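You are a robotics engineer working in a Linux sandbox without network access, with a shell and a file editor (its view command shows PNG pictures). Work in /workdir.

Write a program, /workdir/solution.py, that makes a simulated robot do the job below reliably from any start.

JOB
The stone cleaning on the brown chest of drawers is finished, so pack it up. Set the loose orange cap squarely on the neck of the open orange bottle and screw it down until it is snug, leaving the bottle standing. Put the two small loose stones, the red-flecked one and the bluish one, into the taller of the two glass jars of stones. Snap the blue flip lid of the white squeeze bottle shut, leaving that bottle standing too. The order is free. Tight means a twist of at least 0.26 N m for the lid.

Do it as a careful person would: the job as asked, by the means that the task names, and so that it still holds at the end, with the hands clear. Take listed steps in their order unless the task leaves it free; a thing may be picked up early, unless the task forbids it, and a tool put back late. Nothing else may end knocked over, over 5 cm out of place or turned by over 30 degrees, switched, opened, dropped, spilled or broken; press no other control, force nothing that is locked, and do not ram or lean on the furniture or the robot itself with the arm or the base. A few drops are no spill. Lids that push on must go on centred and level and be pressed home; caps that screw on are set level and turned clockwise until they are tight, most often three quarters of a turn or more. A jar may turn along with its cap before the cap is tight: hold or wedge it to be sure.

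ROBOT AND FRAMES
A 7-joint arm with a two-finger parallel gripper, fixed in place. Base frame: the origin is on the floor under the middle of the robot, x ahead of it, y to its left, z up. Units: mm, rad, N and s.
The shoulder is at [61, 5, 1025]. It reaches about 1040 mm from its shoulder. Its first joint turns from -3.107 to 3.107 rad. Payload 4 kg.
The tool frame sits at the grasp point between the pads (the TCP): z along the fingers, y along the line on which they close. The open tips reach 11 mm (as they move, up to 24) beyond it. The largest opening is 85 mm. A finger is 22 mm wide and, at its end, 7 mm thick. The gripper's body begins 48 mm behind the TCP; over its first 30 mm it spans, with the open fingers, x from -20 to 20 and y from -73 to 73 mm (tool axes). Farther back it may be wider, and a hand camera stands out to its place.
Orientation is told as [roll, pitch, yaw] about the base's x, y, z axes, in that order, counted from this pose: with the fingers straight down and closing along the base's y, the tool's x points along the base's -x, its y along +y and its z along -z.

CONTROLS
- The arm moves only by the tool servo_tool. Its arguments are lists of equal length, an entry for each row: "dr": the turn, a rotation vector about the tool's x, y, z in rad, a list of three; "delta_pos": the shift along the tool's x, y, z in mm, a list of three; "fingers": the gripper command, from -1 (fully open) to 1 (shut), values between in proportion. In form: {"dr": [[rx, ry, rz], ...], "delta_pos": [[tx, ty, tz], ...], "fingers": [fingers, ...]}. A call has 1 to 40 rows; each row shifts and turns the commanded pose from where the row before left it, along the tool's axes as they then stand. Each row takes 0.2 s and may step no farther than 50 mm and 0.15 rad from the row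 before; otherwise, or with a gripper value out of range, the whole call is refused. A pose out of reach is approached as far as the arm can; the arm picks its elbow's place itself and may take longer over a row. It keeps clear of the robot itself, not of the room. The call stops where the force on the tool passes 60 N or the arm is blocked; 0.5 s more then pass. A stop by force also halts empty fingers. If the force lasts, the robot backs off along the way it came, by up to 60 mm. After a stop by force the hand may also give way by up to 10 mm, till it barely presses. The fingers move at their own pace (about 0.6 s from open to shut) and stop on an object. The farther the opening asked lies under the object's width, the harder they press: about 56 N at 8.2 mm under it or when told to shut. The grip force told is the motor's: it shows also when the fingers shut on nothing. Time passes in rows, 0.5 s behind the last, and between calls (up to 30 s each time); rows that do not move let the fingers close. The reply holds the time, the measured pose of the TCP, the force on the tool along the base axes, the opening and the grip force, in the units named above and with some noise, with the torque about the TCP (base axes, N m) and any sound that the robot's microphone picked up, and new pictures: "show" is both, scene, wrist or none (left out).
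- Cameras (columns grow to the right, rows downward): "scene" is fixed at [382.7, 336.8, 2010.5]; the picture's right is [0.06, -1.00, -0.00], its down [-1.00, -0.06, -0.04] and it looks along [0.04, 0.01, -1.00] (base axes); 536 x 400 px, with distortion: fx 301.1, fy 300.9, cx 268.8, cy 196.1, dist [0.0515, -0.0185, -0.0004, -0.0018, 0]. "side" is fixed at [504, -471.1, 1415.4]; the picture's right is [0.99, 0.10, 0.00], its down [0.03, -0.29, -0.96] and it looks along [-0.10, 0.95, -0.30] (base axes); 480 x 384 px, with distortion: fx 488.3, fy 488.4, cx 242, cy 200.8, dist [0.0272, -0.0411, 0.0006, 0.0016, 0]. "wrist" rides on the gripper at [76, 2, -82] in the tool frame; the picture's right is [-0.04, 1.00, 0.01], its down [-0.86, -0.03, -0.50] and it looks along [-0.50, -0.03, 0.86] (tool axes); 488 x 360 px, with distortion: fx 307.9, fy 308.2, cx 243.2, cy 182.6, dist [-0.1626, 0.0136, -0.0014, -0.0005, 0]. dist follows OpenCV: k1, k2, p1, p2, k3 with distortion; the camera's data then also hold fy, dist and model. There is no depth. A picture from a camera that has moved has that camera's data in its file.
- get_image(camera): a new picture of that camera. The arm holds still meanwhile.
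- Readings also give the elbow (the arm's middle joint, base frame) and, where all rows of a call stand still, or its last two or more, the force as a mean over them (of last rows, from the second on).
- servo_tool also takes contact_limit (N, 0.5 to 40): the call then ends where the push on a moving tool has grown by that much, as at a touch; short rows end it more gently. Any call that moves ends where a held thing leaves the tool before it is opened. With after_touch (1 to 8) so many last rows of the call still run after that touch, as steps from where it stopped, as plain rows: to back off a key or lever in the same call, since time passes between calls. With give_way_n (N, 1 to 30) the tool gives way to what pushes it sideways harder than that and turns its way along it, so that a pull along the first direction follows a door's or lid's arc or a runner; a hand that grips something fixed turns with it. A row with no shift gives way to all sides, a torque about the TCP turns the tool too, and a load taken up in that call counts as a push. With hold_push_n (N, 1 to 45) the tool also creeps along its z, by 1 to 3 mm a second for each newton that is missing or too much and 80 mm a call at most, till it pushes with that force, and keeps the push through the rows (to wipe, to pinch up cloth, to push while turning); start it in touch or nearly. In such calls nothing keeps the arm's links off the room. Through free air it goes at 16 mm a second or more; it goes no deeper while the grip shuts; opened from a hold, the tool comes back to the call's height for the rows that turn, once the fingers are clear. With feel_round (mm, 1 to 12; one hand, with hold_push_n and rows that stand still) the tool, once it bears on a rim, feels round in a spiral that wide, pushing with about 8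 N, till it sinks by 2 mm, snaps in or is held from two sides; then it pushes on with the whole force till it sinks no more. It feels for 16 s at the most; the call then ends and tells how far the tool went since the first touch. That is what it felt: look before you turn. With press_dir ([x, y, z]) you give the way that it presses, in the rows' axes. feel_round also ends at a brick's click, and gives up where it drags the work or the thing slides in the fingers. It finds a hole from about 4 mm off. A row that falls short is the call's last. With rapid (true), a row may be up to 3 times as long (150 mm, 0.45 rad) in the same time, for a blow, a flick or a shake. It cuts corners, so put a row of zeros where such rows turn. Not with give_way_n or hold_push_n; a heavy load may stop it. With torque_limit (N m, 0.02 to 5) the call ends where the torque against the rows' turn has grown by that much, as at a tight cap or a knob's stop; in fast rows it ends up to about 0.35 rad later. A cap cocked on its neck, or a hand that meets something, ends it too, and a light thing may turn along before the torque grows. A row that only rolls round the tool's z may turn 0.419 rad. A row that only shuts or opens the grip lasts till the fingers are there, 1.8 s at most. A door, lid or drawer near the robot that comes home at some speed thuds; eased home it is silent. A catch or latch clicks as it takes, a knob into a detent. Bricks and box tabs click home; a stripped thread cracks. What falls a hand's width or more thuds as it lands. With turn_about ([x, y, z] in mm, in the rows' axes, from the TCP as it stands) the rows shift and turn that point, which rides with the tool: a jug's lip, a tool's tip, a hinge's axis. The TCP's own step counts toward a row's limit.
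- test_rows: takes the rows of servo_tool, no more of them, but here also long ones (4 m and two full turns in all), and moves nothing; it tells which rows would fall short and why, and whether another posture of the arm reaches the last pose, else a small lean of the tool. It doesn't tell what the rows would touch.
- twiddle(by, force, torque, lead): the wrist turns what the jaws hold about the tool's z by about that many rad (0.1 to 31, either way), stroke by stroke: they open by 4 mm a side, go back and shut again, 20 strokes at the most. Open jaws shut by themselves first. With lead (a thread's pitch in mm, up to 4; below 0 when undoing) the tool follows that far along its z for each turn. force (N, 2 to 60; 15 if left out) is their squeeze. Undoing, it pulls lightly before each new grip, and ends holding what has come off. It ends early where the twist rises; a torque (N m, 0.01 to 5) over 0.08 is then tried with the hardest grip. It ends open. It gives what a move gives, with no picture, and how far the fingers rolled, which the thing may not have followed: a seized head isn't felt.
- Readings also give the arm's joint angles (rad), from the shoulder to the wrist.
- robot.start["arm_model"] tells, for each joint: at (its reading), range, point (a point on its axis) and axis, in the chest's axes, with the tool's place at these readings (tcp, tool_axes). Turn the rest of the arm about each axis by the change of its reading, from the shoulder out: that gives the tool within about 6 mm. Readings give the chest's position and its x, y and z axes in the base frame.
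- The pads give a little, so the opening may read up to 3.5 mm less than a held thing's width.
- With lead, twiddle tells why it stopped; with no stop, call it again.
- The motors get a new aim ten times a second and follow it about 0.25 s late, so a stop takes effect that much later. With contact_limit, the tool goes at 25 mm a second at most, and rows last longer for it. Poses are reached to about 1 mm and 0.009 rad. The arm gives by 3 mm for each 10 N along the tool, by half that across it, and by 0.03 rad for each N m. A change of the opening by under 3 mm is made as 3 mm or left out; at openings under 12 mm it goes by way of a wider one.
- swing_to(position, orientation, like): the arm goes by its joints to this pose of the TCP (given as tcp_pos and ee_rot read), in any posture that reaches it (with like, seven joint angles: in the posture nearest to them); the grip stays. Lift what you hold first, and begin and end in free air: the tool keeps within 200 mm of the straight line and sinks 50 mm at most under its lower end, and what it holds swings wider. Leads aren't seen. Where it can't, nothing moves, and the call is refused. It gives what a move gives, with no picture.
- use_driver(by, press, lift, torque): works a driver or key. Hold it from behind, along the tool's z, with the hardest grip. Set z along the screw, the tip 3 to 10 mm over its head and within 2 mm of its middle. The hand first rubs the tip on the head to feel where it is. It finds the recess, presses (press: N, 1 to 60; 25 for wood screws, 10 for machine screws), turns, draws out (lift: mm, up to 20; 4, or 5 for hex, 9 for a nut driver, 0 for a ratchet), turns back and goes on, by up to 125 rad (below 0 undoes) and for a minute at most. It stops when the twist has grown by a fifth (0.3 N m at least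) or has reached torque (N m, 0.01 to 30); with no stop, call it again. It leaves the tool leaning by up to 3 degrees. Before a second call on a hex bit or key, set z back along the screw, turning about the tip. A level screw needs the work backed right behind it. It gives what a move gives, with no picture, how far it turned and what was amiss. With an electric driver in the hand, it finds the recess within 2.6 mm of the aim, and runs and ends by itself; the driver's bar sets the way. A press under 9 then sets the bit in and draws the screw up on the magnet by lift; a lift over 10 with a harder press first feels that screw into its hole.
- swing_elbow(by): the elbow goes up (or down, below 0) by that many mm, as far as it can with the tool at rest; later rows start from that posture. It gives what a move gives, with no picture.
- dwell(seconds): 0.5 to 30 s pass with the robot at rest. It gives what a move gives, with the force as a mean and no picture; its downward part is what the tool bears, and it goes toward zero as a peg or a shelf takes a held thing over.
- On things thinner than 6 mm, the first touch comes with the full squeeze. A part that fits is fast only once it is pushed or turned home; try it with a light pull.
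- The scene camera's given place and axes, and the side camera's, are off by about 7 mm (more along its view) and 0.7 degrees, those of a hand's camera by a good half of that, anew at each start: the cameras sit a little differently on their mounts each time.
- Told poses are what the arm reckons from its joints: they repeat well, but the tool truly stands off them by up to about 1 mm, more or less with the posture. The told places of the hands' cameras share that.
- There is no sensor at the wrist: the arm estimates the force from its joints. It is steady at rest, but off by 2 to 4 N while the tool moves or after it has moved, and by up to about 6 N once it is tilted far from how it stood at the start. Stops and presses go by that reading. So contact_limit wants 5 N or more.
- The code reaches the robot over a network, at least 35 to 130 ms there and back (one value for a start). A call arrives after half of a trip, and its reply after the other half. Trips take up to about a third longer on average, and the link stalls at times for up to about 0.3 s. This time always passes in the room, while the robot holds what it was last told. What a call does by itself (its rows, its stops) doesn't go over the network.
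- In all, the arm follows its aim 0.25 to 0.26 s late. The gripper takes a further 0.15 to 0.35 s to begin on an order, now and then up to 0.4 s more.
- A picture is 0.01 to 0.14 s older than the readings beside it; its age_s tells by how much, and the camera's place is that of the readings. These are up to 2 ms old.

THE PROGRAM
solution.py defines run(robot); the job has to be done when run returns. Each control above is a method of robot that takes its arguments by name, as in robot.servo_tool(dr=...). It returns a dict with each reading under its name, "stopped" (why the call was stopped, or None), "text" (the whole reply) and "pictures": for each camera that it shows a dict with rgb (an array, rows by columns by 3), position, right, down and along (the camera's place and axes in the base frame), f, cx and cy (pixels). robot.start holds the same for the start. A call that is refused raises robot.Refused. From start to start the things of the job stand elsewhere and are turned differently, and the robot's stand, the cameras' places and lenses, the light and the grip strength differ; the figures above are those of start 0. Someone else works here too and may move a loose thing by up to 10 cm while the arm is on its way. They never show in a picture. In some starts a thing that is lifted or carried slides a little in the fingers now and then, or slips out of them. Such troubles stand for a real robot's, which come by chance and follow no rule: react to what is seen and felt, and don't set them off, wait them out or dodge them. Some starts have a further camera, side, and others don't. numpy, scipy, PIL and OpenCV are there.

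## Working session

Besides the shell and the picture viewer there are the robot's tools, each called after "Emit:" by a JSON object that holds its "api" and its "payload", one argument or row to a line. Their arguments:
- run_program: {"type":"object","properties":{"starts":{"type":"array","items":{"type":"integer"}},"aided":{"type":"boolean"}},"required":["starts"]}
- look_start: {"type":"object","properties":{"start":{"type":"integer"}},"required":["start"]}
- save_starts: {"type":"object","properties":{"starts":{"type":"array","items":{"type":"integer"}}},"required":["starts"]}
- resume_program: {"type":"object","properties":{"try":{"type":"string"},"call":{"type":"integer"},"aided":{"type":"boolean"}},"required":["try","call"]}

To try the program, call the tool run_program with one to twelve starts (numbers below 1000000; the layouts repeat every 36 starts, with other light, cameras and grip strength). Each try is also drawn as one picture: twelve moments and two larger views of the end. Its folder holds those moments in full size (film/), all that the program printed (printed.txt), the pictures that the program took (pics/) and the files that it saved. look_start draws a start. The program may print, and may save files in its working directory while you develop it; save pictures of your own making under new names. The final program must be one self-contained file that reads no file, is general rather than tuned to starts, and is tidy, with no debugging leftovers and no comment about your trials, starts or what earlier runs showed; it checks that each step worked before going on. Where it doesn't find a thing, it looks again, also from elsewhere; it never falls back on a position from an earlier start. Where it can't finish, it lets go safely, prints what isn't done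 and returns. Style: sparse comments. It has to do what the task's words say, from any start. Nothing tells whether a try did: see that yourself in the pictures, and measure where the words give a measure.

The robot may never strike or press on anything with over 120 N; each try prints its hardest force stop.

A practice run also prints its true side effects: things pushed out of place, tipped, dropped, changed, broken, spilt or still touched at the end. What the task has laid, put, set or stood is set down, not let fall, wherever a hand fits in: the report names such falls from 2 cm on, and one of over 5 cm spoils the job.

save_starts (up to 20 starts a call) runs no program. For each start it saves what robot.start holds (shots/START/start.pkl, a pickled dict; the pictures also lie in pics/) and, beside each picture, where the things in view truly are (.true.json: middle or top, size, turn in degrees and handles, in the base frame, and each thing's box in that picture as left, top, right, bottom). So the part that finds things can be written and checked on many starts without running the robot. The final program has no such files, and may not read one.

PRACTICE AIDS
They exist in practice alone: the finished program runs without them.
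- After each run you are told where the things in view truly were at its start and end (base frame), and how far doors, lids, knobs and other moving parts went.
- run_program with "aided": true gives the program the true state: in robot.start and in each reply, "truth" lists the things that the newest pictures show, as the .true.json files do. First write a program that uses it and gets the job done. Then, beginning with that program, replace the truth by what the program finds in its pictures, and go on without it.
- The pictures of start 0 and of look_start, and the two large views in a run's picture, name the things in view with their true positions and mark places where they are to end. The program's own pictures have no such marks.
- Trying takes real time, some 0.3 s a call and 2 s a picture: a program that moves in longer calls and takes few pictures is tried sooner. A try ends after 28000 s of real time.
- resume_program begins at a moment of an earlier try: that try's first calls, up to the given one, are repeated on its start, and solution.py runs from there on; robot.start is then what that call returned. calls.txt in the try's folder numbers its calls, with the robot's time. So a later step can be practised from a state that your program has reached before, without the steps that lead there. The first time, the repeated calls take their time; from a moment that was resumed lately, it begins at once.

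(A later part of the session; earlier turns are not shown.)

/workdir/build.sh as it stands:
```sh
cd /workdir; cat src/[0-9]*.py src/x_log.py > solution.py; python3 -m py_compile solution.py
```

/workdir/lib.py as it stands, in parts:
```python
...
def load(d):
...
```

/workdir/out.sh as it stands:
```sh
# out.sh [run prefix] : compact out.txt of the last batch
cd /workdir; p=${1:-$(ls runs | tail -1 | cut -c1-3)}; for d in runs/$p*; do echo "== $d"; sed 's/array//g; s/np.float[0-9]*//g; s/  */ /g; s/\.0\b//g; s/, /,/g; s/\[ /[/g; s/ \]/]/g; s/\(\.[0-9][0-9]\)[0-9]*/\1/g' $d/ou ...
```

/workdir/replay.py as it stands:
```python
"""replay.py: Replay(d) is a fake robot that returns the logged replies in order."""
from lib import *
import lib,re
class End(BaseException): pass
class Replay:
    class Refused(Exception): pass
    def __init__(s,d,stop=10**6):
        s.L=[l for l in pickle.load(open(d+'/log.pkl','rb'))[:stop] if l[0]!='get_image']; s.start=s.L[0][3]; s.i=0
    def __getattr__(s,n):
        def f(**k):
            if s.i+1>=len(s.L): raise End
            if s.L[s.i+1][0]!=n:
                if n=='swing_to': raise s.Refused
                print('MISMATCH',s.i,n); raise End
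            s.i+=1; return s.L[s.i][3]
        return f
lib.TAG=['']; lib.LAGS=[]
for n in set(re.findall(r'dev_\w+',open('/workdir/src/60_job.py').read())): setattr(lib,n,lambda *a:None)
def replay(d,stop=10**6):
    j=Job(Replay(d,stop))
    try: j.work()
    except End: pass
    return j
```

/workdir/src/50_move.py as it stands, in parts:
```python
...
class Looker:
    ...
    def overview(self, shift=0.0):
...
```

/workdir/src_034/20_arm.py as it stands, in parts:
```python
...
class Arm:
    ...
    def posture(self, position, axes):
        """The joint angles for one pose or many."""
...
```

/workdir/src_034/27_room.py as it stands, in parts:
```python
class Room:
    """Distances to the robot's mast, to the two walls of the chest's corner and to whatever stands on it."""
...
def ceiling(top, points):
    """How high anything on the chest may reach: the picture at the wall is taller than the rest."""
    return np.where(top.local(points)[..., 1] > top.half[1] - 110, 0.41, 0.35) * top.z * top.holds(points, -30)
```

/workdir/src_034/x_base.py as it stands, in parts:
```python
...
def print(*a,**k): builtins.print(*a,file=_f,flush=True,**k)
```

```bash
cd /workdir && cat > t85.py <<'E'
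from replay import *
j=pickle.load(open('cache/j163.pkl','rb')); a=j.arm
def move(poses,**k):
    a.aim=a.pose=poses[-1]; a.position,a.axes=a.pose; a.joints=a.posture(*a.pose); print(len(poses),poses[0][0],end=' '); return True
a.move=move; j.snap=lambda:0; j.room=Room(j.top,lambda p:ceiling(j.top,p))
print(len(j.overview()))
E
python3 t85.py | cut -c1-200; sh build.sh; rm -rf src_034; cp -r src src_035
```

```text
15 [ 370.3   62.1 1250.8] 11 [ 424.8   51.3 1201. ] 7 [ 353.9  225.5 1197.8] 12 [ 276.8  349.8 1244.2] 7 [ 312.4  446.3 1263. ] 7 [ 284.3  630.2 1246.9] 4 [ 434.   652.  1195.5] 4 [ 452.4  563.3 1199.
```

Emit:
{"api": "run_program", "payload": {
  "starts": [184,163,180,182,183,185,187,190,192,198],
  "aided": true
}}

```text
start 184: the program ran to its end; ended at 851 s after 504 calls; force stops 0; side effects: none; picture: runs/035_start184/film.png
truly, at the start (base frame, mm): cleaner bottle middle [387.0, 639.0, 995.0], turned 158.0 degrees; jasper stone middle [421.0, 458.0, 873.0], turned 108.0 degrees; tall jar middle [534.0, 467.0, 988.0], turned -167.0 degrees; sodalite stone middle [507.0, 573.0, 873.0], turned -5.0 degrees; cream cleanser flip lid middle [454.0, 56.0, 1096.0], turned to 145.3 degrees (shut 0.0, open 150.0); cream cleanser middle [457.0, 99.0, 974.0], turned 176.0 degrees; field stone middle [514.0, 287.0, 971.0], turned 82.0 degrees; baseball glove middle [505.0, -98.0, 947.0], turned 176.0 degrees; field stone middle [512.0, 287.0, 941.0], turned -145.0 degrees; short jar middle [511.0, 288.0, 953.0], turned -166.0 degrees; model car middle [628.0, 87.0, 874.0], turned 176.0 degrees; field stone middle [509.0, 289.0, 911.0], turned 34.0 degrees; field stone middle [511.0, 290.0, 881.0], turned -140.0 degrees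; lid middle [397.0, 293.0, 875.0], turned 173.0 degrees; mounted sketch middle [703.0, 328.0, 1032.0], turned -93.0 degrees; field stone middle [535.0, 469.0, 1031.0], turned -45.0 degrees
truly, at the end (base frame, mm): cleaner bottle middle [379.0, 644.0, 995.0], turned 151.0 degrees; jasper stone middle [502.0, 437.0, 877.0], turned 131.0 degrees; tall jar middle [534.0, 466.0, 988.0], turned -166.0 degrees; sodalite stone middle [489.0, 482.0, 880.0], turned 76.0 degrees; cream cleanser flip lid middle [457.0, 99.0, 1091.0], turned to -0.0 degrees (shut 0.0, open 150.0); cream cleanser middle [457.0, 99.0, 974.0], turned 176.0 degrees; field stone middle [514.0, 287.0, 971.0], turned 82.0 degrees; field stone middle [512.0, 287.0, 941.0], turned -145.0 degrees; short jar middle [511.0, 288.0, 953.0], turned -166.0 degrees; baseball glove middle [505.0, -98.0, 947.0], turned 176.0 degrees; field stone middle [509.0, 289.0, 911.0], turned 34.0 degrees; field stone middle [511.0, 290.0, 881.0], turned -140.0 degrees; model car middle [628.0, 87.0, 874.0], turned 176.0 degrees; mounted sketch middle [703.0, 328.0, 1032.0], turned -93.0 degrees; field stone middle [538.0, 472.0, 1031.0], turned -43.0 degrees; field stone middle [534.0, 464.0, 1001.0], turned -9.0 degrees
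truly, parts that move: cream cleanser flip lid turns from 0 (shut) to 150 (open) degrees: 145.3 at the start, -0 to 145.3 on the way, -0 at the end; corner chest top drawer slides from 0 (shut) to 322 (open) mm: 0 at the start, 0 to 0 on the way, 0 at the end

start 163: the program ran to its end; ended at 489 s after 250 calls; force stops 0; side effects: none; picture: runs/035_start163/film.png
truly, at the start (base frame, mm): cleaner bottle middle [289.0, 414.0, 970.0], turned -171.0 degrees; jasper stone middle [360.0, 594.0, 852.0], turned 148.0 degrees; tall jar middle [437.0, 454.0, 964.0], turned -162.0 degrees; sodalite stone middle [302.0, 532.0, 852.0], turned -33.0 degrees; cream cleanser flip lid middle [402.0, 38.0, 1056.0], turned to 146.0 degrees (shut 0.0, open 150.0); field stone middle [445.0, 248.0, 947.0], turned 68.0 degrees; cream cleanser middle [402.0, 77.0, 944.0], turned -180.0 degrees; field stone middle [444.0, 249.0, 918.0], turned -159.0 degrees; short jar middle [444.0, 251.0, 930.0], turned 180.0 degrees; field stone middle [438.0, 456.0, 1006.0], turned -41.0 degrees; field stone middle [442.0, 252.0, 889.0], turned 20.0 degrees; field stone middle [436.0, 450.0, 977.0], turned -5.0 degrees; lid middle [299.0, 180.0, 854.0], turned 178.0 degrees; mounted sketch middle [584.0, 357.0, 998.0], turned -102.0 degrees; field stone middle [444.0, 252.0, 860.0], turned -154.0 degrees; field stone middle [440.0, 455.0, 947.0], turned -92.0 degrees
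truly, at the end (base frame, mm): cleaner bottle middle [289.0, 413.0, 970.0], turned -172.0 degrees; jasper stone middle [481.0, 454.0, 854.0], turned 114.0 degrees; tall jar middle [440.0, 455.0, 964.0], turned -162.0 degrees; sodalite stone middle [456.0, 494.0, 858.0], turned 163.0 degrees; cream cleanser flip lid middle [402.0, 77.0, 1052.0], turned to -0.0 degrees (shut 0.0, open 150.0); cream cleanser middle [402.0, 77.0, 944.0], turned -180.0 degrees; field stone middle [445.0, 248.0, 947.0], turned 68.0 degrees; field stone middle [444.0, 249.0, 918.0], turned -159.0 degrees; short jar middle [444.0, 251.0, 930.0], turned 180.0 degrees; field stone middle [442.0, 252.0, 889.0], turned 20.0 degrees; baseball glove middle [463.0, -110.0, 923.0], turned -180.0 degrees; lid middle [289.0, 413.0, 1091.0], turned 52.0 degrees; field stone middle [444.0, 252.0, 860.0], turned -154.0 degrees; model car middle [569.0, 78.0, 854.0], turned -180.0 degrees; mounted sketch middle [584.0, 357.0, 998.0], turned -102.0 degrees; field stone middle [433.0, 450.0, 1006.0], turned -40.0 degrees
truly, parts that move: cream cleanser flip lid turns from 0 (shut) to 150 (open) degrees: 146 at the start, -0 to 146 on the way, -0 at the end; corner chest top drawer slides from 0 (shut) to 313 (open) mm: 0 at the start, 0 to 0 on the way, 0 at the end

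start 180: the program ran to its end; ended at 603 s after 315 calls; force stops 0; side effects: none; picture: runs/035_start180/film.png
truly, at the start (base frame, mm): cleaner bottle middle [368.0, 316.0, 975.0], turned 84.0 degrees; jasper stone middle [155.0, 325.0, 856.0], turned -39.0 degrees; tall jar middle [324.0, 510.0, 968.0], turned -94.0 degrees; sodalite stone middle [259.0, 379.0, 855.0], turned 137.0 degrees; cream cleanser flip lid middle [767.0, 477.0, 1056.0], turned to 142.6 degrees (shut 0.0, open 150.0)
truly, at the end (base frame, mm): cleaner bottle middle [365.0, 314.0, 975.0], turned 83.0 degrees; jasper stone middle [300.0, 476.0, 857.0], turned 167.0 degrees; tall jar middle [324.0, 510.0, 968.0], turned -94.0 degrees; sodalite stone middle [322.0, 514.0, 1033.0], turned 68.0 degrees; cream cleanser flip lid middle [729.0, 475.0, 1051.0], turned to -0.0 degrees (shut 0.0, open 150.0); cream cleanser middle [729.0, 476.0, 945.0], turned -86.0 degrees; field stone middle [618.0, 533.0, 952.0], turned -157.0 degrees; field stone middle [619.0, 531.0, 922.0], turned -24.0 degrees; short jar middle [618.0, 530.0, 934.0], turned -45.0 degrees; field stone middle [619.0, 528.0, 893.0], turned 155.0 degrees; field stone middle [617.0, 529.0, 863.0], turned -19.0 degrees; baseball glove middle [915.0, 548.0, 928.0], turned -86.0 degrees; model car middle [716.0, 644.0, 860.0], turned -86.0 degrees; lid middle [365.0, 314.0, 1097.0], turned 170.0 degrees; mounted sketch middle [438.0, 651.0, 1011.0], turned 8.0 degrees; field stone middle [323.0, 512.0, 1011.0], turned 28.0 degrees
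truly, parts that move: cream cleanser flip lid turns from 0 (shut) to 150 (open) degrees: 142.6 at the start, -0 to 142.6 on the way, -0 at the end; corner chest top drawer slides from 0 (shut) to 317 (open) mm: 0 at the start, 0 to 0 on the way, 0 at the end; piano key c eight slides from 0 (shut) to 11 (open) mm: -0 at the start, -0 to -0 on the way, -0 at the end; piano key b seven slides from 0 (shut) to 11 (open) mm: -0 at the start, -0 to -0 on the way, -0 at the end
flip lid: the lid did not click

start 182: the program ran to its end; ended at 466 s after 253 calls; force stops 0; side effects: none; picture: runs/035_start182/film.png
truly, at the start (base frame, mm): cleaner bottle middle [533.0, 107.0, 987.0], turned -146.0 degrees; jasper stone middle [708.0, 152.0, 865.0], turned 38.0 degrees; tall jar middle [703.0, 55.0, 980.0], turned 143.0 degrees; sodalite stone middle [607.0, 188.0, 865.0], turned -70.0 degrees; cream cleanser flip lid middle [380.0, -248.0, 1088.0], turned to 119.1 degrees (shut 0.0, open 150.0); lid middle [433.0, -6.0, 867.0], turned 137.0 degrees; cream cleanser middle [402.0, -222.0, 962.0], turned 139.0 degrees; field stone middle [530.0, -173.0, 963.0], turned 57.0 degrees; field stone middle [529.0, -172.0, 933.0], turned -170.0 degrees; short jar middle [529.0, -171.0, 945.0], turned 169.0 degrees; field stone middle [527.0, -169.0, 903.0], turned 9.0 degrees; field stone middle [529.0, -169.0, 873.0], turned -165.0 degrees; field stone middle [706.0, 56.0, 1023.0], turned -95.0 degrees; field stone middle [699.0, 54.0, 993.0], turned -60.0 degrees; field stone middle [706.0, 53.0, 963.0], turned -147.0 degrees; field stone middle [698.0, 58.0, 933.0], turned 152.0 degrees
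truly, at the end (base frame, mm): cleaner bottle middle [531.0, 110.0, 987.0], turned -146.0 degrees; jasper stone middle [673.0, 22.0, 870.0], turned 141.0 degrees; tall jar middle [702.0, 57.0, 980.0], turned 142.0 degrees; sodalite stone middle [742.0, 41.0, 870.0], turned 89.0 degrees; cream cleanser flip lid middle [403.0, -221.0, 1075.0], turned to -0.0 degrees (shut 0.0, open 150.0); cream cleanser middle [402.0, -222.0, 962.0], turned 139.0 degrees; field stone middle [530.0, -173.0, 963.0], turned 57.0 degrees; field stone middle [529.0, -172.0, 933.0], turned -170.0 degrees; short jar middle [529.0, -171.0, 945.0], turned 169.0 degrees; field stone middle [527.0, -169.0, 903.0], turned 9.0 degrees; baseball glove middle [323.0, -408.0, 936.0], turned 139.0 degrees; field stone middle [529.0, -169.0, 873.0], turned -165.0 degrees; lid middle [531.0, 110.0, 1110.0], turned 58.0 degrees; model car middle [532.0, -334.0, 867.0], turned 139.0 degrees; mounted sketch middle [739.0, -159.0, 1012.0], turned -137.0 degrees; field stone middle [704.0, 58.0, 1023.0], turned -95.0 degrees
truly, parts that move: cream cleanser flip lid turns from 0 (shut) to 150 (open) degrees: 119.1 at the start, -0 to 119.1 on the way, -0 at the end; corner chest top drawer slides from 0 (shut) to 321 (open) mm: 0 at the start, 0 to 0 on the way, 0 at the end

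start 183: the program ran to its end; ended at 527 s after 277 calls; force stops 0; side effects: none; picture: runs/035_start183/film.png
truly, at the start (base frame, mm): cleaner bottle middle [494.0, 334.0, 871.0], turned -142.0 degrees; jasper stone middle [97.0, 291.0, 765.0], turned -171.0 degrees; tall jar middle [330.0, 487.0, 864.0], turned -93.0 degrees; sodalite stone middle [316.0, 323.0, 764.0], turned -142.0 degrees; cream cleanser flip lid middle [739.0, 474.0, 950.0], turned to 137.1 degrees (shut 0.0, open 150.0); wooden urn middle [147.0, 378.0, 845.0], turned -106.0 degrees; sock rabbit middle [121.0, 522.0, 881.0], turned 11.0 degrees; field stone middle [328.0, 488.0, 902.0], turned 28.0 degrees; field stone middle [333.0, 485.0, 876.0], turned 64.0 degrees; field stone middle [330.0, 490.0, 850.0], turned -23.0 degrees; field stone middle [330.0, 482.0, 824.0], turned -85.0 degrees
truly, at the end (base frame, mm): cleaner bottle middle [495.0, 335.0, 871.0], turned -140.0 degrees; jasper stone middle [362.0, 462.0, 769.0], turned -126.0 degrees; tall jar middle [330.0, 487.0, 864.0], turned -93.0 degrees; sodalite stone middle [322.0, 480.0, 927.0], turned 126.0 degrees; cream cleanser flip lid middle [705.0, 471.0, 943.0], turned to -0.0 degrees (shut 0.0, open 150.0); cream cleanser middle [706.0, 471.0, 847.0], turned -84.0 degrees; lid middle [495.0, 335.0, 978.0], turned -70.0 degrees; field stone middle [606.0, 560.0, 850.0], turned 105.0 degrees; field stone middle [605.0, 559.0, 824.0], turned -122.0 degrees; short jar middle [604.0, 561.0, 834.0], turned -143.0 degrees; field stone middle [602.0, 560.0, 798.0], turned 57.0 degrees; baseball glove middle [867.0, 542.0, 827.0], turned -84.0 degrees; field stone middle [603.0, 562.0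, 772.0], turned -117.0 degrees; model car middle [690.0, 619.0, 766.0], turned -84.0 degrees; mounted sketch middle [417.0, 610.0, 894.0], turned 2.0 degrees; field stone middle [328.0, 489.0, 902.0], turned 28.0 degrees
truly, parts that move: cream cleanser flip lid turns from 0 (shut) to 150 (open) degrees: 137.1 at the start, -0 to 137.1 on the way, -0 at the end; corner chest top drawer slides from 0 (shut) to 280 (open) mm: 0 at the start, 0 to 0 on the way, 0 at the end; piano key c eight slides from 0 (shut) to 9 (open) mm: -0 at the start, -0 to -0 on the way, -0 at the end; piano key b seven slides from 0 (shut) to 9 (open) mm: -0 at the start, -0 to -0 on the way, -0 at the end; piano key a sharp seven slides from 0 (shut) to 9 (open) mm: -0 at the start, -0 to -0 on the way, -0 at the end; piano key a seven slides from 0 (shut) to 9 (open) mm: -0 at the start, -0 to -0 on the way, -0 at the end; piano key g sharp seven slides from 0 (shut) to 9 (open) mm: -0 at the start, -0 to -0 on the way, -0 at the end; piano key g seven slides from 0 (shut) to 9 (open) mm: -0 at the start, -0 to -0 on the way, -0 at the end

start 185: the program ran to its end; ended at 491 s after 267 calls; force stops 0; side effects: none; picture: runs/035_start185/film.png
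truly, at the start (base frame, mm): cleaner bottle middle [393.0, 326.0, 879.0], turned -41.0 degrees; jasper stone middle [361.0, 476.0, 771.0], turned -147.0 degrees; tall jar middle [524.0, 361.0, 873.0], turned 167.0 degrees; sodalite stone middle [516.0, 499.0, 770.0], turned 59.0 degrees; cream cleanser flip lid middle [436.0, -46.0, 953.0], turned to 141.0 degrees (shut 0.0, open 150.0)
truly, at the end (base frame, mm): cleaner bottle middle [393.0, 328.0, 879.0], turned -41.0 degrees; jasper stone middle [496.0, 387.0, 772.0], turned 46.0 degrees; tall jar middle [524.0, 361.0, 873.0], turned 167.0 degrees; sodalite stone middle [528.0, 362.0, 939.0], turned 89.0 degrees; cream cleanser flip lid middle [440.0, -11.0, 948.0], turned to -0.0 degrees (shut 0.0, open 150.0); cream cleanser middle [440.0, -12.0, 852.0], turned 174.0 degrees; field stone middle [478.0, 123.0, 858.0], turned 82.0 degrees; field stone middle [476.0, 124.0, 831.0], turned -145.0 degrees; short jar middle [476.0, 125.0, 842.0], turned -166.0 degrees; field stone middle [474.0, 125.0, 805.0], turned 34.0 degrees; baseball glove middle [476.0, -189.0, 837.0], turned 174.0 degrees; field stone middle [476.0, 126.0, 778.0], turned -140.0 degrees; lid middle [393.0, 328.0, 990.0], turned -12.0 degrees; model car middle [592.0, -28.0, 772.0], turned 174.0 degrees; mounted sketch middle [649.0, 258.0, 899.0], turned -87.0 degrees; field stone middle [526.0, 355.0, 912.0], turned -71.0 degrees
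truly, parts that move: cream cleanser flip lid turns from 0 (shut) to 150 (open) degrees: 141 at the start, -0 to 141 on the way, -0 at the end; piano key c eight slides from 0 (shut) to 10 (open) mm: -0 at the start, -0 to -0 on the way, -0 at the end; piano key a sharp seven slides from 0 (shut) to 10 (open) mm: -0 at the start, -0 to -0 on the way, -0 at the end; corner chest top drawer slides from 0 (shut) to 287 (open) mm: 0 at the start, 0 to 0 on the way, 0 at the end

start 187: the program ran to its end; ended at 480 s after 242 calls; force stops 0; side effects: none; picture: runs/035_start187/film.png
truly, at the start (base frame, mm): cleaner bottle middle [271.0, 367.0, 862.0], turned 128.0 degrees; jasper stone middle [320.0, 486.0, 756.0], turned 149.0 degrees; tall jar middle [438.0, 413.0, 856.0], turned -169.0 degrees; sodalite stone middle [271.0, 541.0, 756.0], turned 114.0 degrees; cream cleanser flip lid middle [415.0, 40.0, 950.0], turned to 134.6 degrees (shut 0.0, open 150.0); cream cleanser middle [411.0, 74.0, 842.0], turned -174.0 degrees; field stone middle [420.0, 202.0, 841.0], turned 52.0 degrees; field stone middle [419.0, 203.0, 815.0], turned -175.0 degrees; short jar middle [419.0, 205.0, 825.0], turned 163.0 degrees; baseball glove middle [483.0, -87.0, 820.0], turned -174.0 degrees; field stone middle [418.0, 206.0, 789.0], turned 3.0 degrees; lid middle [322.0, 123.0, 757.0], turned -173.0 degrees; field stone middle [420.0, 206.0, 763.0], turned -171.0 degrees
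truly, at the end (base frame, mm): cleaner bottle middle [272.0, 365.0, 862.0], turned 131.0 degrees; jasper stone middle [404.0, 433.0, 760.0], turned -121.0 degrees; tall jar middle [438.0, 413.0, 856.0], turned -169.0 degrees; sodalite stone middle [458.0, 380.0, 762.0], turned 35.0 degrees; cream cleanser flip lid middle [411.0, 74.0, 942.0], turned to -0.0 degrees (shut 0.0, open 150.0); cream cleanser middle [411.0, 74.0, 842.0], turned -174.0 degrees; field stone middle [420.0, 202.0, 841.0], turned 52.0 degrees; field stone middle [419.0, 203.0, 815.0], turned -175.0 degrees; short jar middle [419.0, 205.0, 825.0], turned 163.0 degrees; field stone middle [418.0, 206.0, 789.0], turned 3.0 degrees; baseball glove middle [483.0, -87.0, 820.0], turned -174.0 degrees; field stone middle [420.0, 206.0, 763.0], turned -171.0 degrees; lid middle [272.0, 365.0, 969.0], turned 59.0 degrees; model car middle [559.0, 92.0, 761.0], turned -174.0 degrees; mounted sketch middle [571.0, 310.0, 888.0], turned -82.0 degrees; field stone middle [438.0, 415.0, 893.0], turned -48.0 degrees
truly, parts that move: cream cleanser flip lid turns from 0 (shut) to 150 (open) degrees: 134.6 at the start, -0 to 134.6 on the way, -0 at the end; piano key c eight slides from 0 (shut) to 9 (open) mm: -0 at the start, -0 to -0 on the way, -0 at the end; corner chest top drawer slides from 0 (shut) to 279 (open) mm: 0 at the start, 0 to 0 on the way, 0 at the end

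start 190: the program ran to its end; ended at 453 s after 253 calls; force stops 0; side effects: none; picture: runs/035_start190/film.png
truly, at the start (base frame, mm): cleaner bottle middle [538.0, 326.0, 866.0], turned -20.0 degrees; jasper stone middle [409.0, 260.0, 760.0], turned -60.0 degrees; tall jar middle [467.0, 433.0, 860.0], turned -103.0 degrees; sodalite stone middle [412.0, 311.0, 759.0], turned -153.0 degrees; cream cleanser flip lid middle [817.0, 364.0, 965.0], turned to 110.0 degrees (shut 0.0, open 150.0); wooden urn middle [207.0, 339.0, 840.0], turned -53.0 degrees; sock rabbit middle [323.0, 501.0, 872.0], turned -24.0 degrees; field stone middle [466.0, 434.0, 898.0], turned 19.0 degrees; field stone middle [469.0, 430.0, 872.0], turned 55.0 degrees
truly, at the end (base frame, mm): cleaner bottle middle [537.0, 325.0, 866.0], turned -20.0 degrees; jasper stone middle [464.0, 474.0, 764.0], turned 162.0 degrees; tall jar middle [467.0, 434.0, 860.0], turned -103.0 degrees; sodalite stone middle [468.0, 434.0, 921.0], turned -29.0 degrees; cream cleanser flip lid middle [788.0, 366.0, 951.0], turned to -0.0 degrees (shut 0.0, open 150.0); cream cleanser middle [788.0, 366.0, 848.0], turned -93.0 degrees; field stone middle [698.0, 402.0, 846.0], turned 174.0 degrees; lid middle [537.0, 325.0, 975.0], turned -40.0 degrees; field stone middle [698.0, 400.0, 819.0], turned -53.0 degrees; short jar middle [697.0, 400.0, 830.0], turned -75.0 degrees; field stone middle [697.0, 398.0, 793.0], turned 125.0 degrees; field stone middle [696.0, 400.0, 766.0], turned -48.0 degrees; baseball glove middle [961.0, 410.0, 826.0], turned -93.0 degrees; field stone middle [466.0, 433.0, 898.0], turned 19.0 degrees; model car middle [799.0, 516.0, 763.0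], turned -93.0 degrees; field stone middle [469.0, 429.0, 872.0], turned 54.0 degrees
truly, parts that move: cream cleanser flip lid turns from 0 (shut) to 150 (open) degrees: 110 at the start, -0 to 110 on the way, -0 at the end; corner chest top drawer slides from 0 (shut) to 283 (open) mm: 0 at the start, 0 to 0 on the way, 0 at the end

start 192: the program ran to its end; ended at 484 s after 253 calls; force stops 0; side effects: none; picture: runs/035_start192/film.png
truly, at the start (base frame, mm): cleaner bottle middle [505.0, 375.0, 883.0], turned -86.0 degrees; jasper stone middle [364.0, 362.0, 774.0], turned -128.0 degrees; tall jar middle [342.0, 522.0, 877.0], turned -100.0 degrees; sodalite stone middle [423.0, 435.0, 774.0], turned 48.0 degrees; cream cleanser flip lid middle [764.0, 491.0, 980.0], turned to 148.3 degrees (shut 0.0, open 150.0); field stone middle [341.0, 523.0, 915.0], turned 22.0 degrees; field stone middle [344.0, 519.0, 889.0], turned 57.0 degrees; wooden urn middle [126.0, 396.0, 861.0], turned -85.0 degrees; field stone middle [342.0, 524.0, 862.0], turned -30.0 degrees; field stone middle [342.0, 516.0, 835.0], turned -92.0 degrees; sock rabbit middle [199.0, 577.0, 885.0], turned -63.0 degrees
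truly, at the end (base frame, mm): cleaner bottle middle [507.0, 377.0, 883.0], turned -91.0 degrees; jasper stone middle [356.0, 483.0, 778.0], turned 34.0 degrees; tall jar middle [342.0, 522.0, 877.0], turned -100.0 degrees; sodalite stone middle [375.0, 541.0, 779.0], turned 138.0 degrees; cream cleanser flip lid middle [724.0, 488.0, 976.0], turned to -0.0 degrees (shut 0.0, open 150.0); lid middle [507.0, 377.0, 994.0], turned -66.0 degrees; cream cleanser middle [725.0, 488.0, 867.0], turned -85.0 degrees; field stone middle [578.0, 491.0, 862.0], turned 131.0 degrees; field stone middle [577.0, 489.0, 835.0], turned -95.0 degrees; short jar middle [575.0, 490.0, 846.0], turned -117.0 degrees; field stone middle [574.0, 489.0, 808.0], turned 83.0 degrees; field stone middle [574.0, 491.0, 781.0], turned -91.0 degrees; baseball glove middle [892.0, 558.0, 841.0], turned -85.0 degrees; mounted sketch middle [474.0, 640.0, 917.0], turned 7.0 degrees; model car middle [711.0, 640.0, 776.0], turned -85.0 degrees; field stone middle [340.0, 523.0, 915.0], turned 21.0 degrees
truly, parts that move: cream cleanser flip lid turns from 0 (shut) to 150 (open) degrees: 148.3 at the start, -0 to 148.3 on the way, -0 at the end; corner chest top drawer slides from 0 (shut) to 288 (open) mm: 0 at the start, 0 to 0 on the way, 0 at the end

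start 198: the program ran to its end; ended at 744 s after 517 calls; force stops 0; side effects: none; picture: runs/035_start198/film.png
truly, at the start (base frame, mm): cleaner bottle middle [608.0, 340.0, 854.0], turned 0.0 degrees; jasper stone middle [370.0, 361.0, 748.0], turned -180.0 degrees; tall jar middle [452.0, 461.0, 848.0], turned -101.0 degrees; sodalite stone middle [499.0, 359.0, 748.0], turned -6.0 degrees; cream cleanser flip lid middle [845.0, 439.0, 948.0], turned to 115.5 degrees (shut 0.0, open 150.0); wooden urn middle [278.0, 357.0, 825.0], turned -114.0 degrees; field stone middle [450.0, 462.0, 885.0], turned 21.0 degrees; field stone middle [454.0, 458.0, 859.0], turned 57.0 degrees; sock rabbit middle [319.0, 545.0, 854.0], turned -36.0 degrees
truly, at the end (base frame, mm): cleaner bottle middle [608.0, 336.0, 854.0], turned -8.0 degrees; jasper stone middle [449.0, 471.0, 908.0], turned 179.0 degrees; tall jar middle [452.0, 461.0, 848.0], turned -101.0 degrees; sodalite stone middle [466.0, 424.0, 861.0], turned -164.0 degrees; cream cleanser flip lid middle [815.0, 438.0, 935.0], turned to -0.0 degrees (shut 0.0, open 150.0); lid middle [608.0, 336.0, 962.0], turned 3.0 degrees; cream cleanser middle [815.0, 438.0, 834.0], turned -89.0 degrees; field stone middle [653.0, 464.0, 833.0], turned 149.0 degrees; field stone middle [653.0, 463.0, 807.0], turned -78.0 degrees; short jar middle [651.0, 463.0, 817.0], turned -100.0 degrees; field stone middle [650.0, 462.0, 781.0], turned 100.0 degrees; field stone middle [650.0, 464.0, 755.0], turned -74.0 degrees; baseball glove middle [982.0, 496.0, 814.0], turned -89.0 degrees; mounted sketch middle [582.0, 607.0, 881.0], turned 7.0 degrees; model car middle [811.0, 587.0, 749.0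], turned -89.0 degrees; field stone middle [450.0, 464.0, 885.0], turned 21.0 degrees
truly, parts that move: cream cleanser flip lid turns from 0 (shut) to 150 (open) degrees: 115.5 at the start, -0 to 115.5 on the way, -0 at the end; corner chest top drawer slides from 0 (shut) to 280 (open) mm: 0 at the start, 0 to 0 on the way, 0 at the end; piano key c eight slides from 0 (shut) to 9 (open) mm: -0 at the start, -0 to -0 on the way, -0 at the end
```

```bash
cd /workdir && ls && sh out.sh 035_start180 | tail -60 && echo ------- && sh out.sh 035_start198 | tail -80
```

```text
__pycache__
build.sh
cache
caponly.sh
clean_031.py
ed.py
exp.sh
final.sh
lib.py
mont.py
mounts.pkl
o.png
o0.txt
o1.txt
o2.sh
out.sh
pics
replay.py
runs
shots
show.sh
solution.py
src
src_026
src_035
src_old
src_v2
start0
sv.py
t1.py
t10.py
t11.py
t12.py
t13.py
t14.py
t15.py
t16.py
t17.py
t18.py
t19.py
t2.py
t20.py
t21.py
t22.py
t23.py
t24.py
t24b.py
t25.py
t26.py
t27.py
t28.py
t29.py
t3.py
t30.py
t31.py
t32.py
t33.py
t34.py
t35.py
t36.py
t37.py
t38.py
t39.py
t4.py
t40.py
t41.py
t42.py
t43.py
t44.py
t45.py
t46.py
t47.py
t48.py
t49.py
t5.py
t50.py
t51.py
t52.py
t53.py
t54.py
t55.py
t56.py
t57.py
t58.py
t59.py
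t6.py
t60.py
t61.py
t62.py
t63.py
t64.py
t65.py
t66.py
t67.py
t68.py
t69.py
t7.py
t70.py
t71.py
t72.py
t73.py
t74.py
t75.py
t76.py
t77.py
t78.py
t79.py
t8.py
t80.py
t81.py
t82.py
t83.py
t84.py
t85.py
t9.py
unused.py
v
v.png
v1.png
@ err orange c [-0.16 -0.32]
# width 41
# mouth close 20 [-0.03 0.2] 0.77
# first 4.82
# seat 0 4.82 27.82
@ bottle [365,315,975] 84 0 cap [365,315,1101] 81 0
# tw 49:-75 49:-270 50:291 = 0.57 crept 0.5 lag 8
# tw 48:-39 48:171 49:920 = 0.75 crept 0.6 lag 29
# tw 48:-54 46:-10 46:1043 = 1.05 crept 0.6 lag 29
# tw 48:-46 49:-11 48:961 = 0.98 crept 0.6 lag 35
# lags 0 0 0 2 3 1 -6 -1 -2 0 2 0 -1 0 5 15 -23 -15 -9 -23 -11 -23 -11 -2 4.58
@ bottle [365,314,975] 83 0 cap [365,314,1097] 170 0
# stone 0.94
@ err red-flec [-0.39 1.11]
# plan 51 -0.48 25.00
# give 0
# offset [0. 0. 0.]
@ err red-flec [-0.39 1.11]
# touch -2.62 True
# width 30.4
# drop -1 40.60
# jar 0.31
# rim 1.96 30.8
@ JAR k1.10 [-37. -19. -170.] to [[-37.,-19.,-170.]] stack [0,2,0,3,-4,0,1,3,0,-1,-5,0,1,-2,0,2,0,0]
# stone 0.96
@ err bluish s [-1.39 0.54]
# plan 51 0 21.41
# give 0
# offset [0. 0. 0.]
@ err bluish s [-1.39 0.54]
# touch -2.67 True
# width 30
# drop -1 34.31
# jar 0.31
# rim 2.79 29.6
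@ JAR k1.10 [0. 4. 6.] to [[-37.,-19.,-170.],[0.,4.,6.]] stack [0,2,0,3,-4,0,1,3,0,-1,-5,0,1,-2,0,2,0,0]
# lid [729.06 475.01 1046.43 19.16 0.06 2.38] 0.95
# flap -0.62 14
# lid close [0.45 0.16] 0.96
# press [0.1 0.1 -1.8] [0.3 0.38 -32.] [-1. -2.5 23.8] 
@ lid 5.5 [729,475,945] -86 0
flip lid: the lid did not click
# [0.33,0.28,0.16,0.15,0.11,0.04]
# [0.17,0.02,0.03]
# [0.84,0.27]
# urn [0.29,0.55,0.29]
# [0.23,0.08]
# [0.09,0.08]
# [0.11,0.11]
@ z -0.5 [533. 215.] {ora: 1,fli: 1,tal: 1}
# lid [729.23 475.27 1049.61 19.24 0.06 -0.05] 0.95
# flap -0.82 14
# lid close [0.46 0.37] 0.94
# press [0. -0.1 -1.7] [0.61 -0.26 -32.9] [-1.7 -1.7 25.3] 
# thrust [2.3 0.9 -3.3] [0.6 -0.9 0.] click stopped in row 1: the arm was blocked hand on something outside; the commanded pose is now the measured one
@ lid -0 [729,476,945] -86 0
orange cap: done
red-flecked stone: done
bluish stone: done
flip lid: done
-------
== runs/035_start198
# [0.31,0.29,0.18,0.16,0.16,0.08]
# [0.66,0.22,0.29]
# [0.78,0.29]
# urn [0.33,0.69,0.32]
# [0.91,0.24]
# [0.86,0.12]
# [0.53,0.25]
@ z 0.25 [472. 190.] {red: 0,blu: 0,ora: 1,fli: 26,tal: 1}
# mouth 0.87
@ err orange b [-1.04 -0.58]
# cap [-0.34 2.85 -0. -0.1] 0.72
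@ err orange c [-0.79 -1.6]
# plan 54.83 0 3.75
# plan 45.83 -0.35 12.05
# give 0
# cap [-0.03 1.17 0. -0.25] 0.88
# offset [0.35 0.23 0.]
@ err orange c [-0.44 -1.37]
# width 36.3
# mouth close 0 [-0.28 1.29] 0.89
# first 0.00
# seat 0 0.00 16.40
@ bottle [607,340,854] 0 0 cap [607,340,964] -79 0
# tw 36:24 35:20 34:191 -2:30 = 0.16 crept -0.9 lag 0
# tw 34:202 34:180 32:245 -2:00 = 0.06 crept -0.7 lag 0
# tw 40:116 41:90 38:401 = 0.31 crept -1.5 lag 11
# tw 38:17 36:01 35:254 -3:50 = 0.25 crept -1.5 lag 0
# tw 35:216 35:331 34:252 -4:141 = -0.07 crept -1.1 lag 0
# tw 40:136 39:41 38:225 = 0.17 crept -2.2 lag 12
# tw 39:43 40:-70 40:330 = 0.40 crept -2.1 lag 15
# tw 39:33 40:160 38:243 = 0.07 crept -2.3 lag 11
# tw 35:82 35:41 34:421 -3:01 = 0.38 crept -2.3 lag 0
# tw 39:06 39:30 37:324 46:463 = 0.29 crept -2.3 lag 14
# tw 39:157 37:261 36:264 3:02 = -0.00 crept -2.3 lag 0
# tw 33:116 34:-70 33:353 -3:60 = 0.42 crept -1.2 lag 0
# tw 33:317 34:260 34:501 -2:162 = 0.23 crept -1.3 lag 0
# lags 0 -2 0 0 0 -1 0 0 0 0 0 0 1 0 1 0 6 -23 -14 -23 -13 -23 -11 -23 -15 -23 -10 -23 -7 -23 -9 -3 -23 -22 -23 -9 0 -23 -8 -23 -5 8 5.28
@ bottle [608,336,854] -8 0 cap [608,336,962] 3 0
# stone 0.97
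@ err red-flec [-0.32 -0.16]
# plan 47 -0.24 13.36
# give 0
# offset [0. 0. 0.]
@ err red-flec [-0.32 -0.16]
# touch -2.40 True
# width 25
# drop -1 35.72
# jar 0.29
# rim 2.79 24.6
@ JAR k0.97 [-1. 3. 10.] to [[-1.,3.,10.]] stack [-2,2,0,1,-4,0,1,3,0,-3,-4,0,1,-1,0,1,1,0]
# stone 1
@ err bluish s [0.33 -0.4]
# plan 47 -0.24 15.61
# give 0
# offset [0. 0. 0.]
@ err bluish s [0.33 -0.4]
# touch -2.87 True
# width 28.1
# drop -1 36.09
# jar 0.21
# rim 10.61 28.1
@ JAR k0.97 [-0. -40. -37.] to [[1.,10.,10.],[-0.,-40.,-37.]] stack [-1,4,0,1,-3,0,1,3,0,-3,-4,0,1,-1,0,1,1,0]
# lid [814.57 437.41 931. 18.51 0.01 1.97] 0.96
# flap -0.62 14
# lid close [0.24 -0.18] 0.97
# press [0.2 -0.2 -4.1] [-0.48 -0.44 -20.] [-3.8 1. 14.6] click
@ lid -0 [815,438,834] -89 0
orange cap: done
red-flecked stone: done
bluish stone: done
flip lid: done
```

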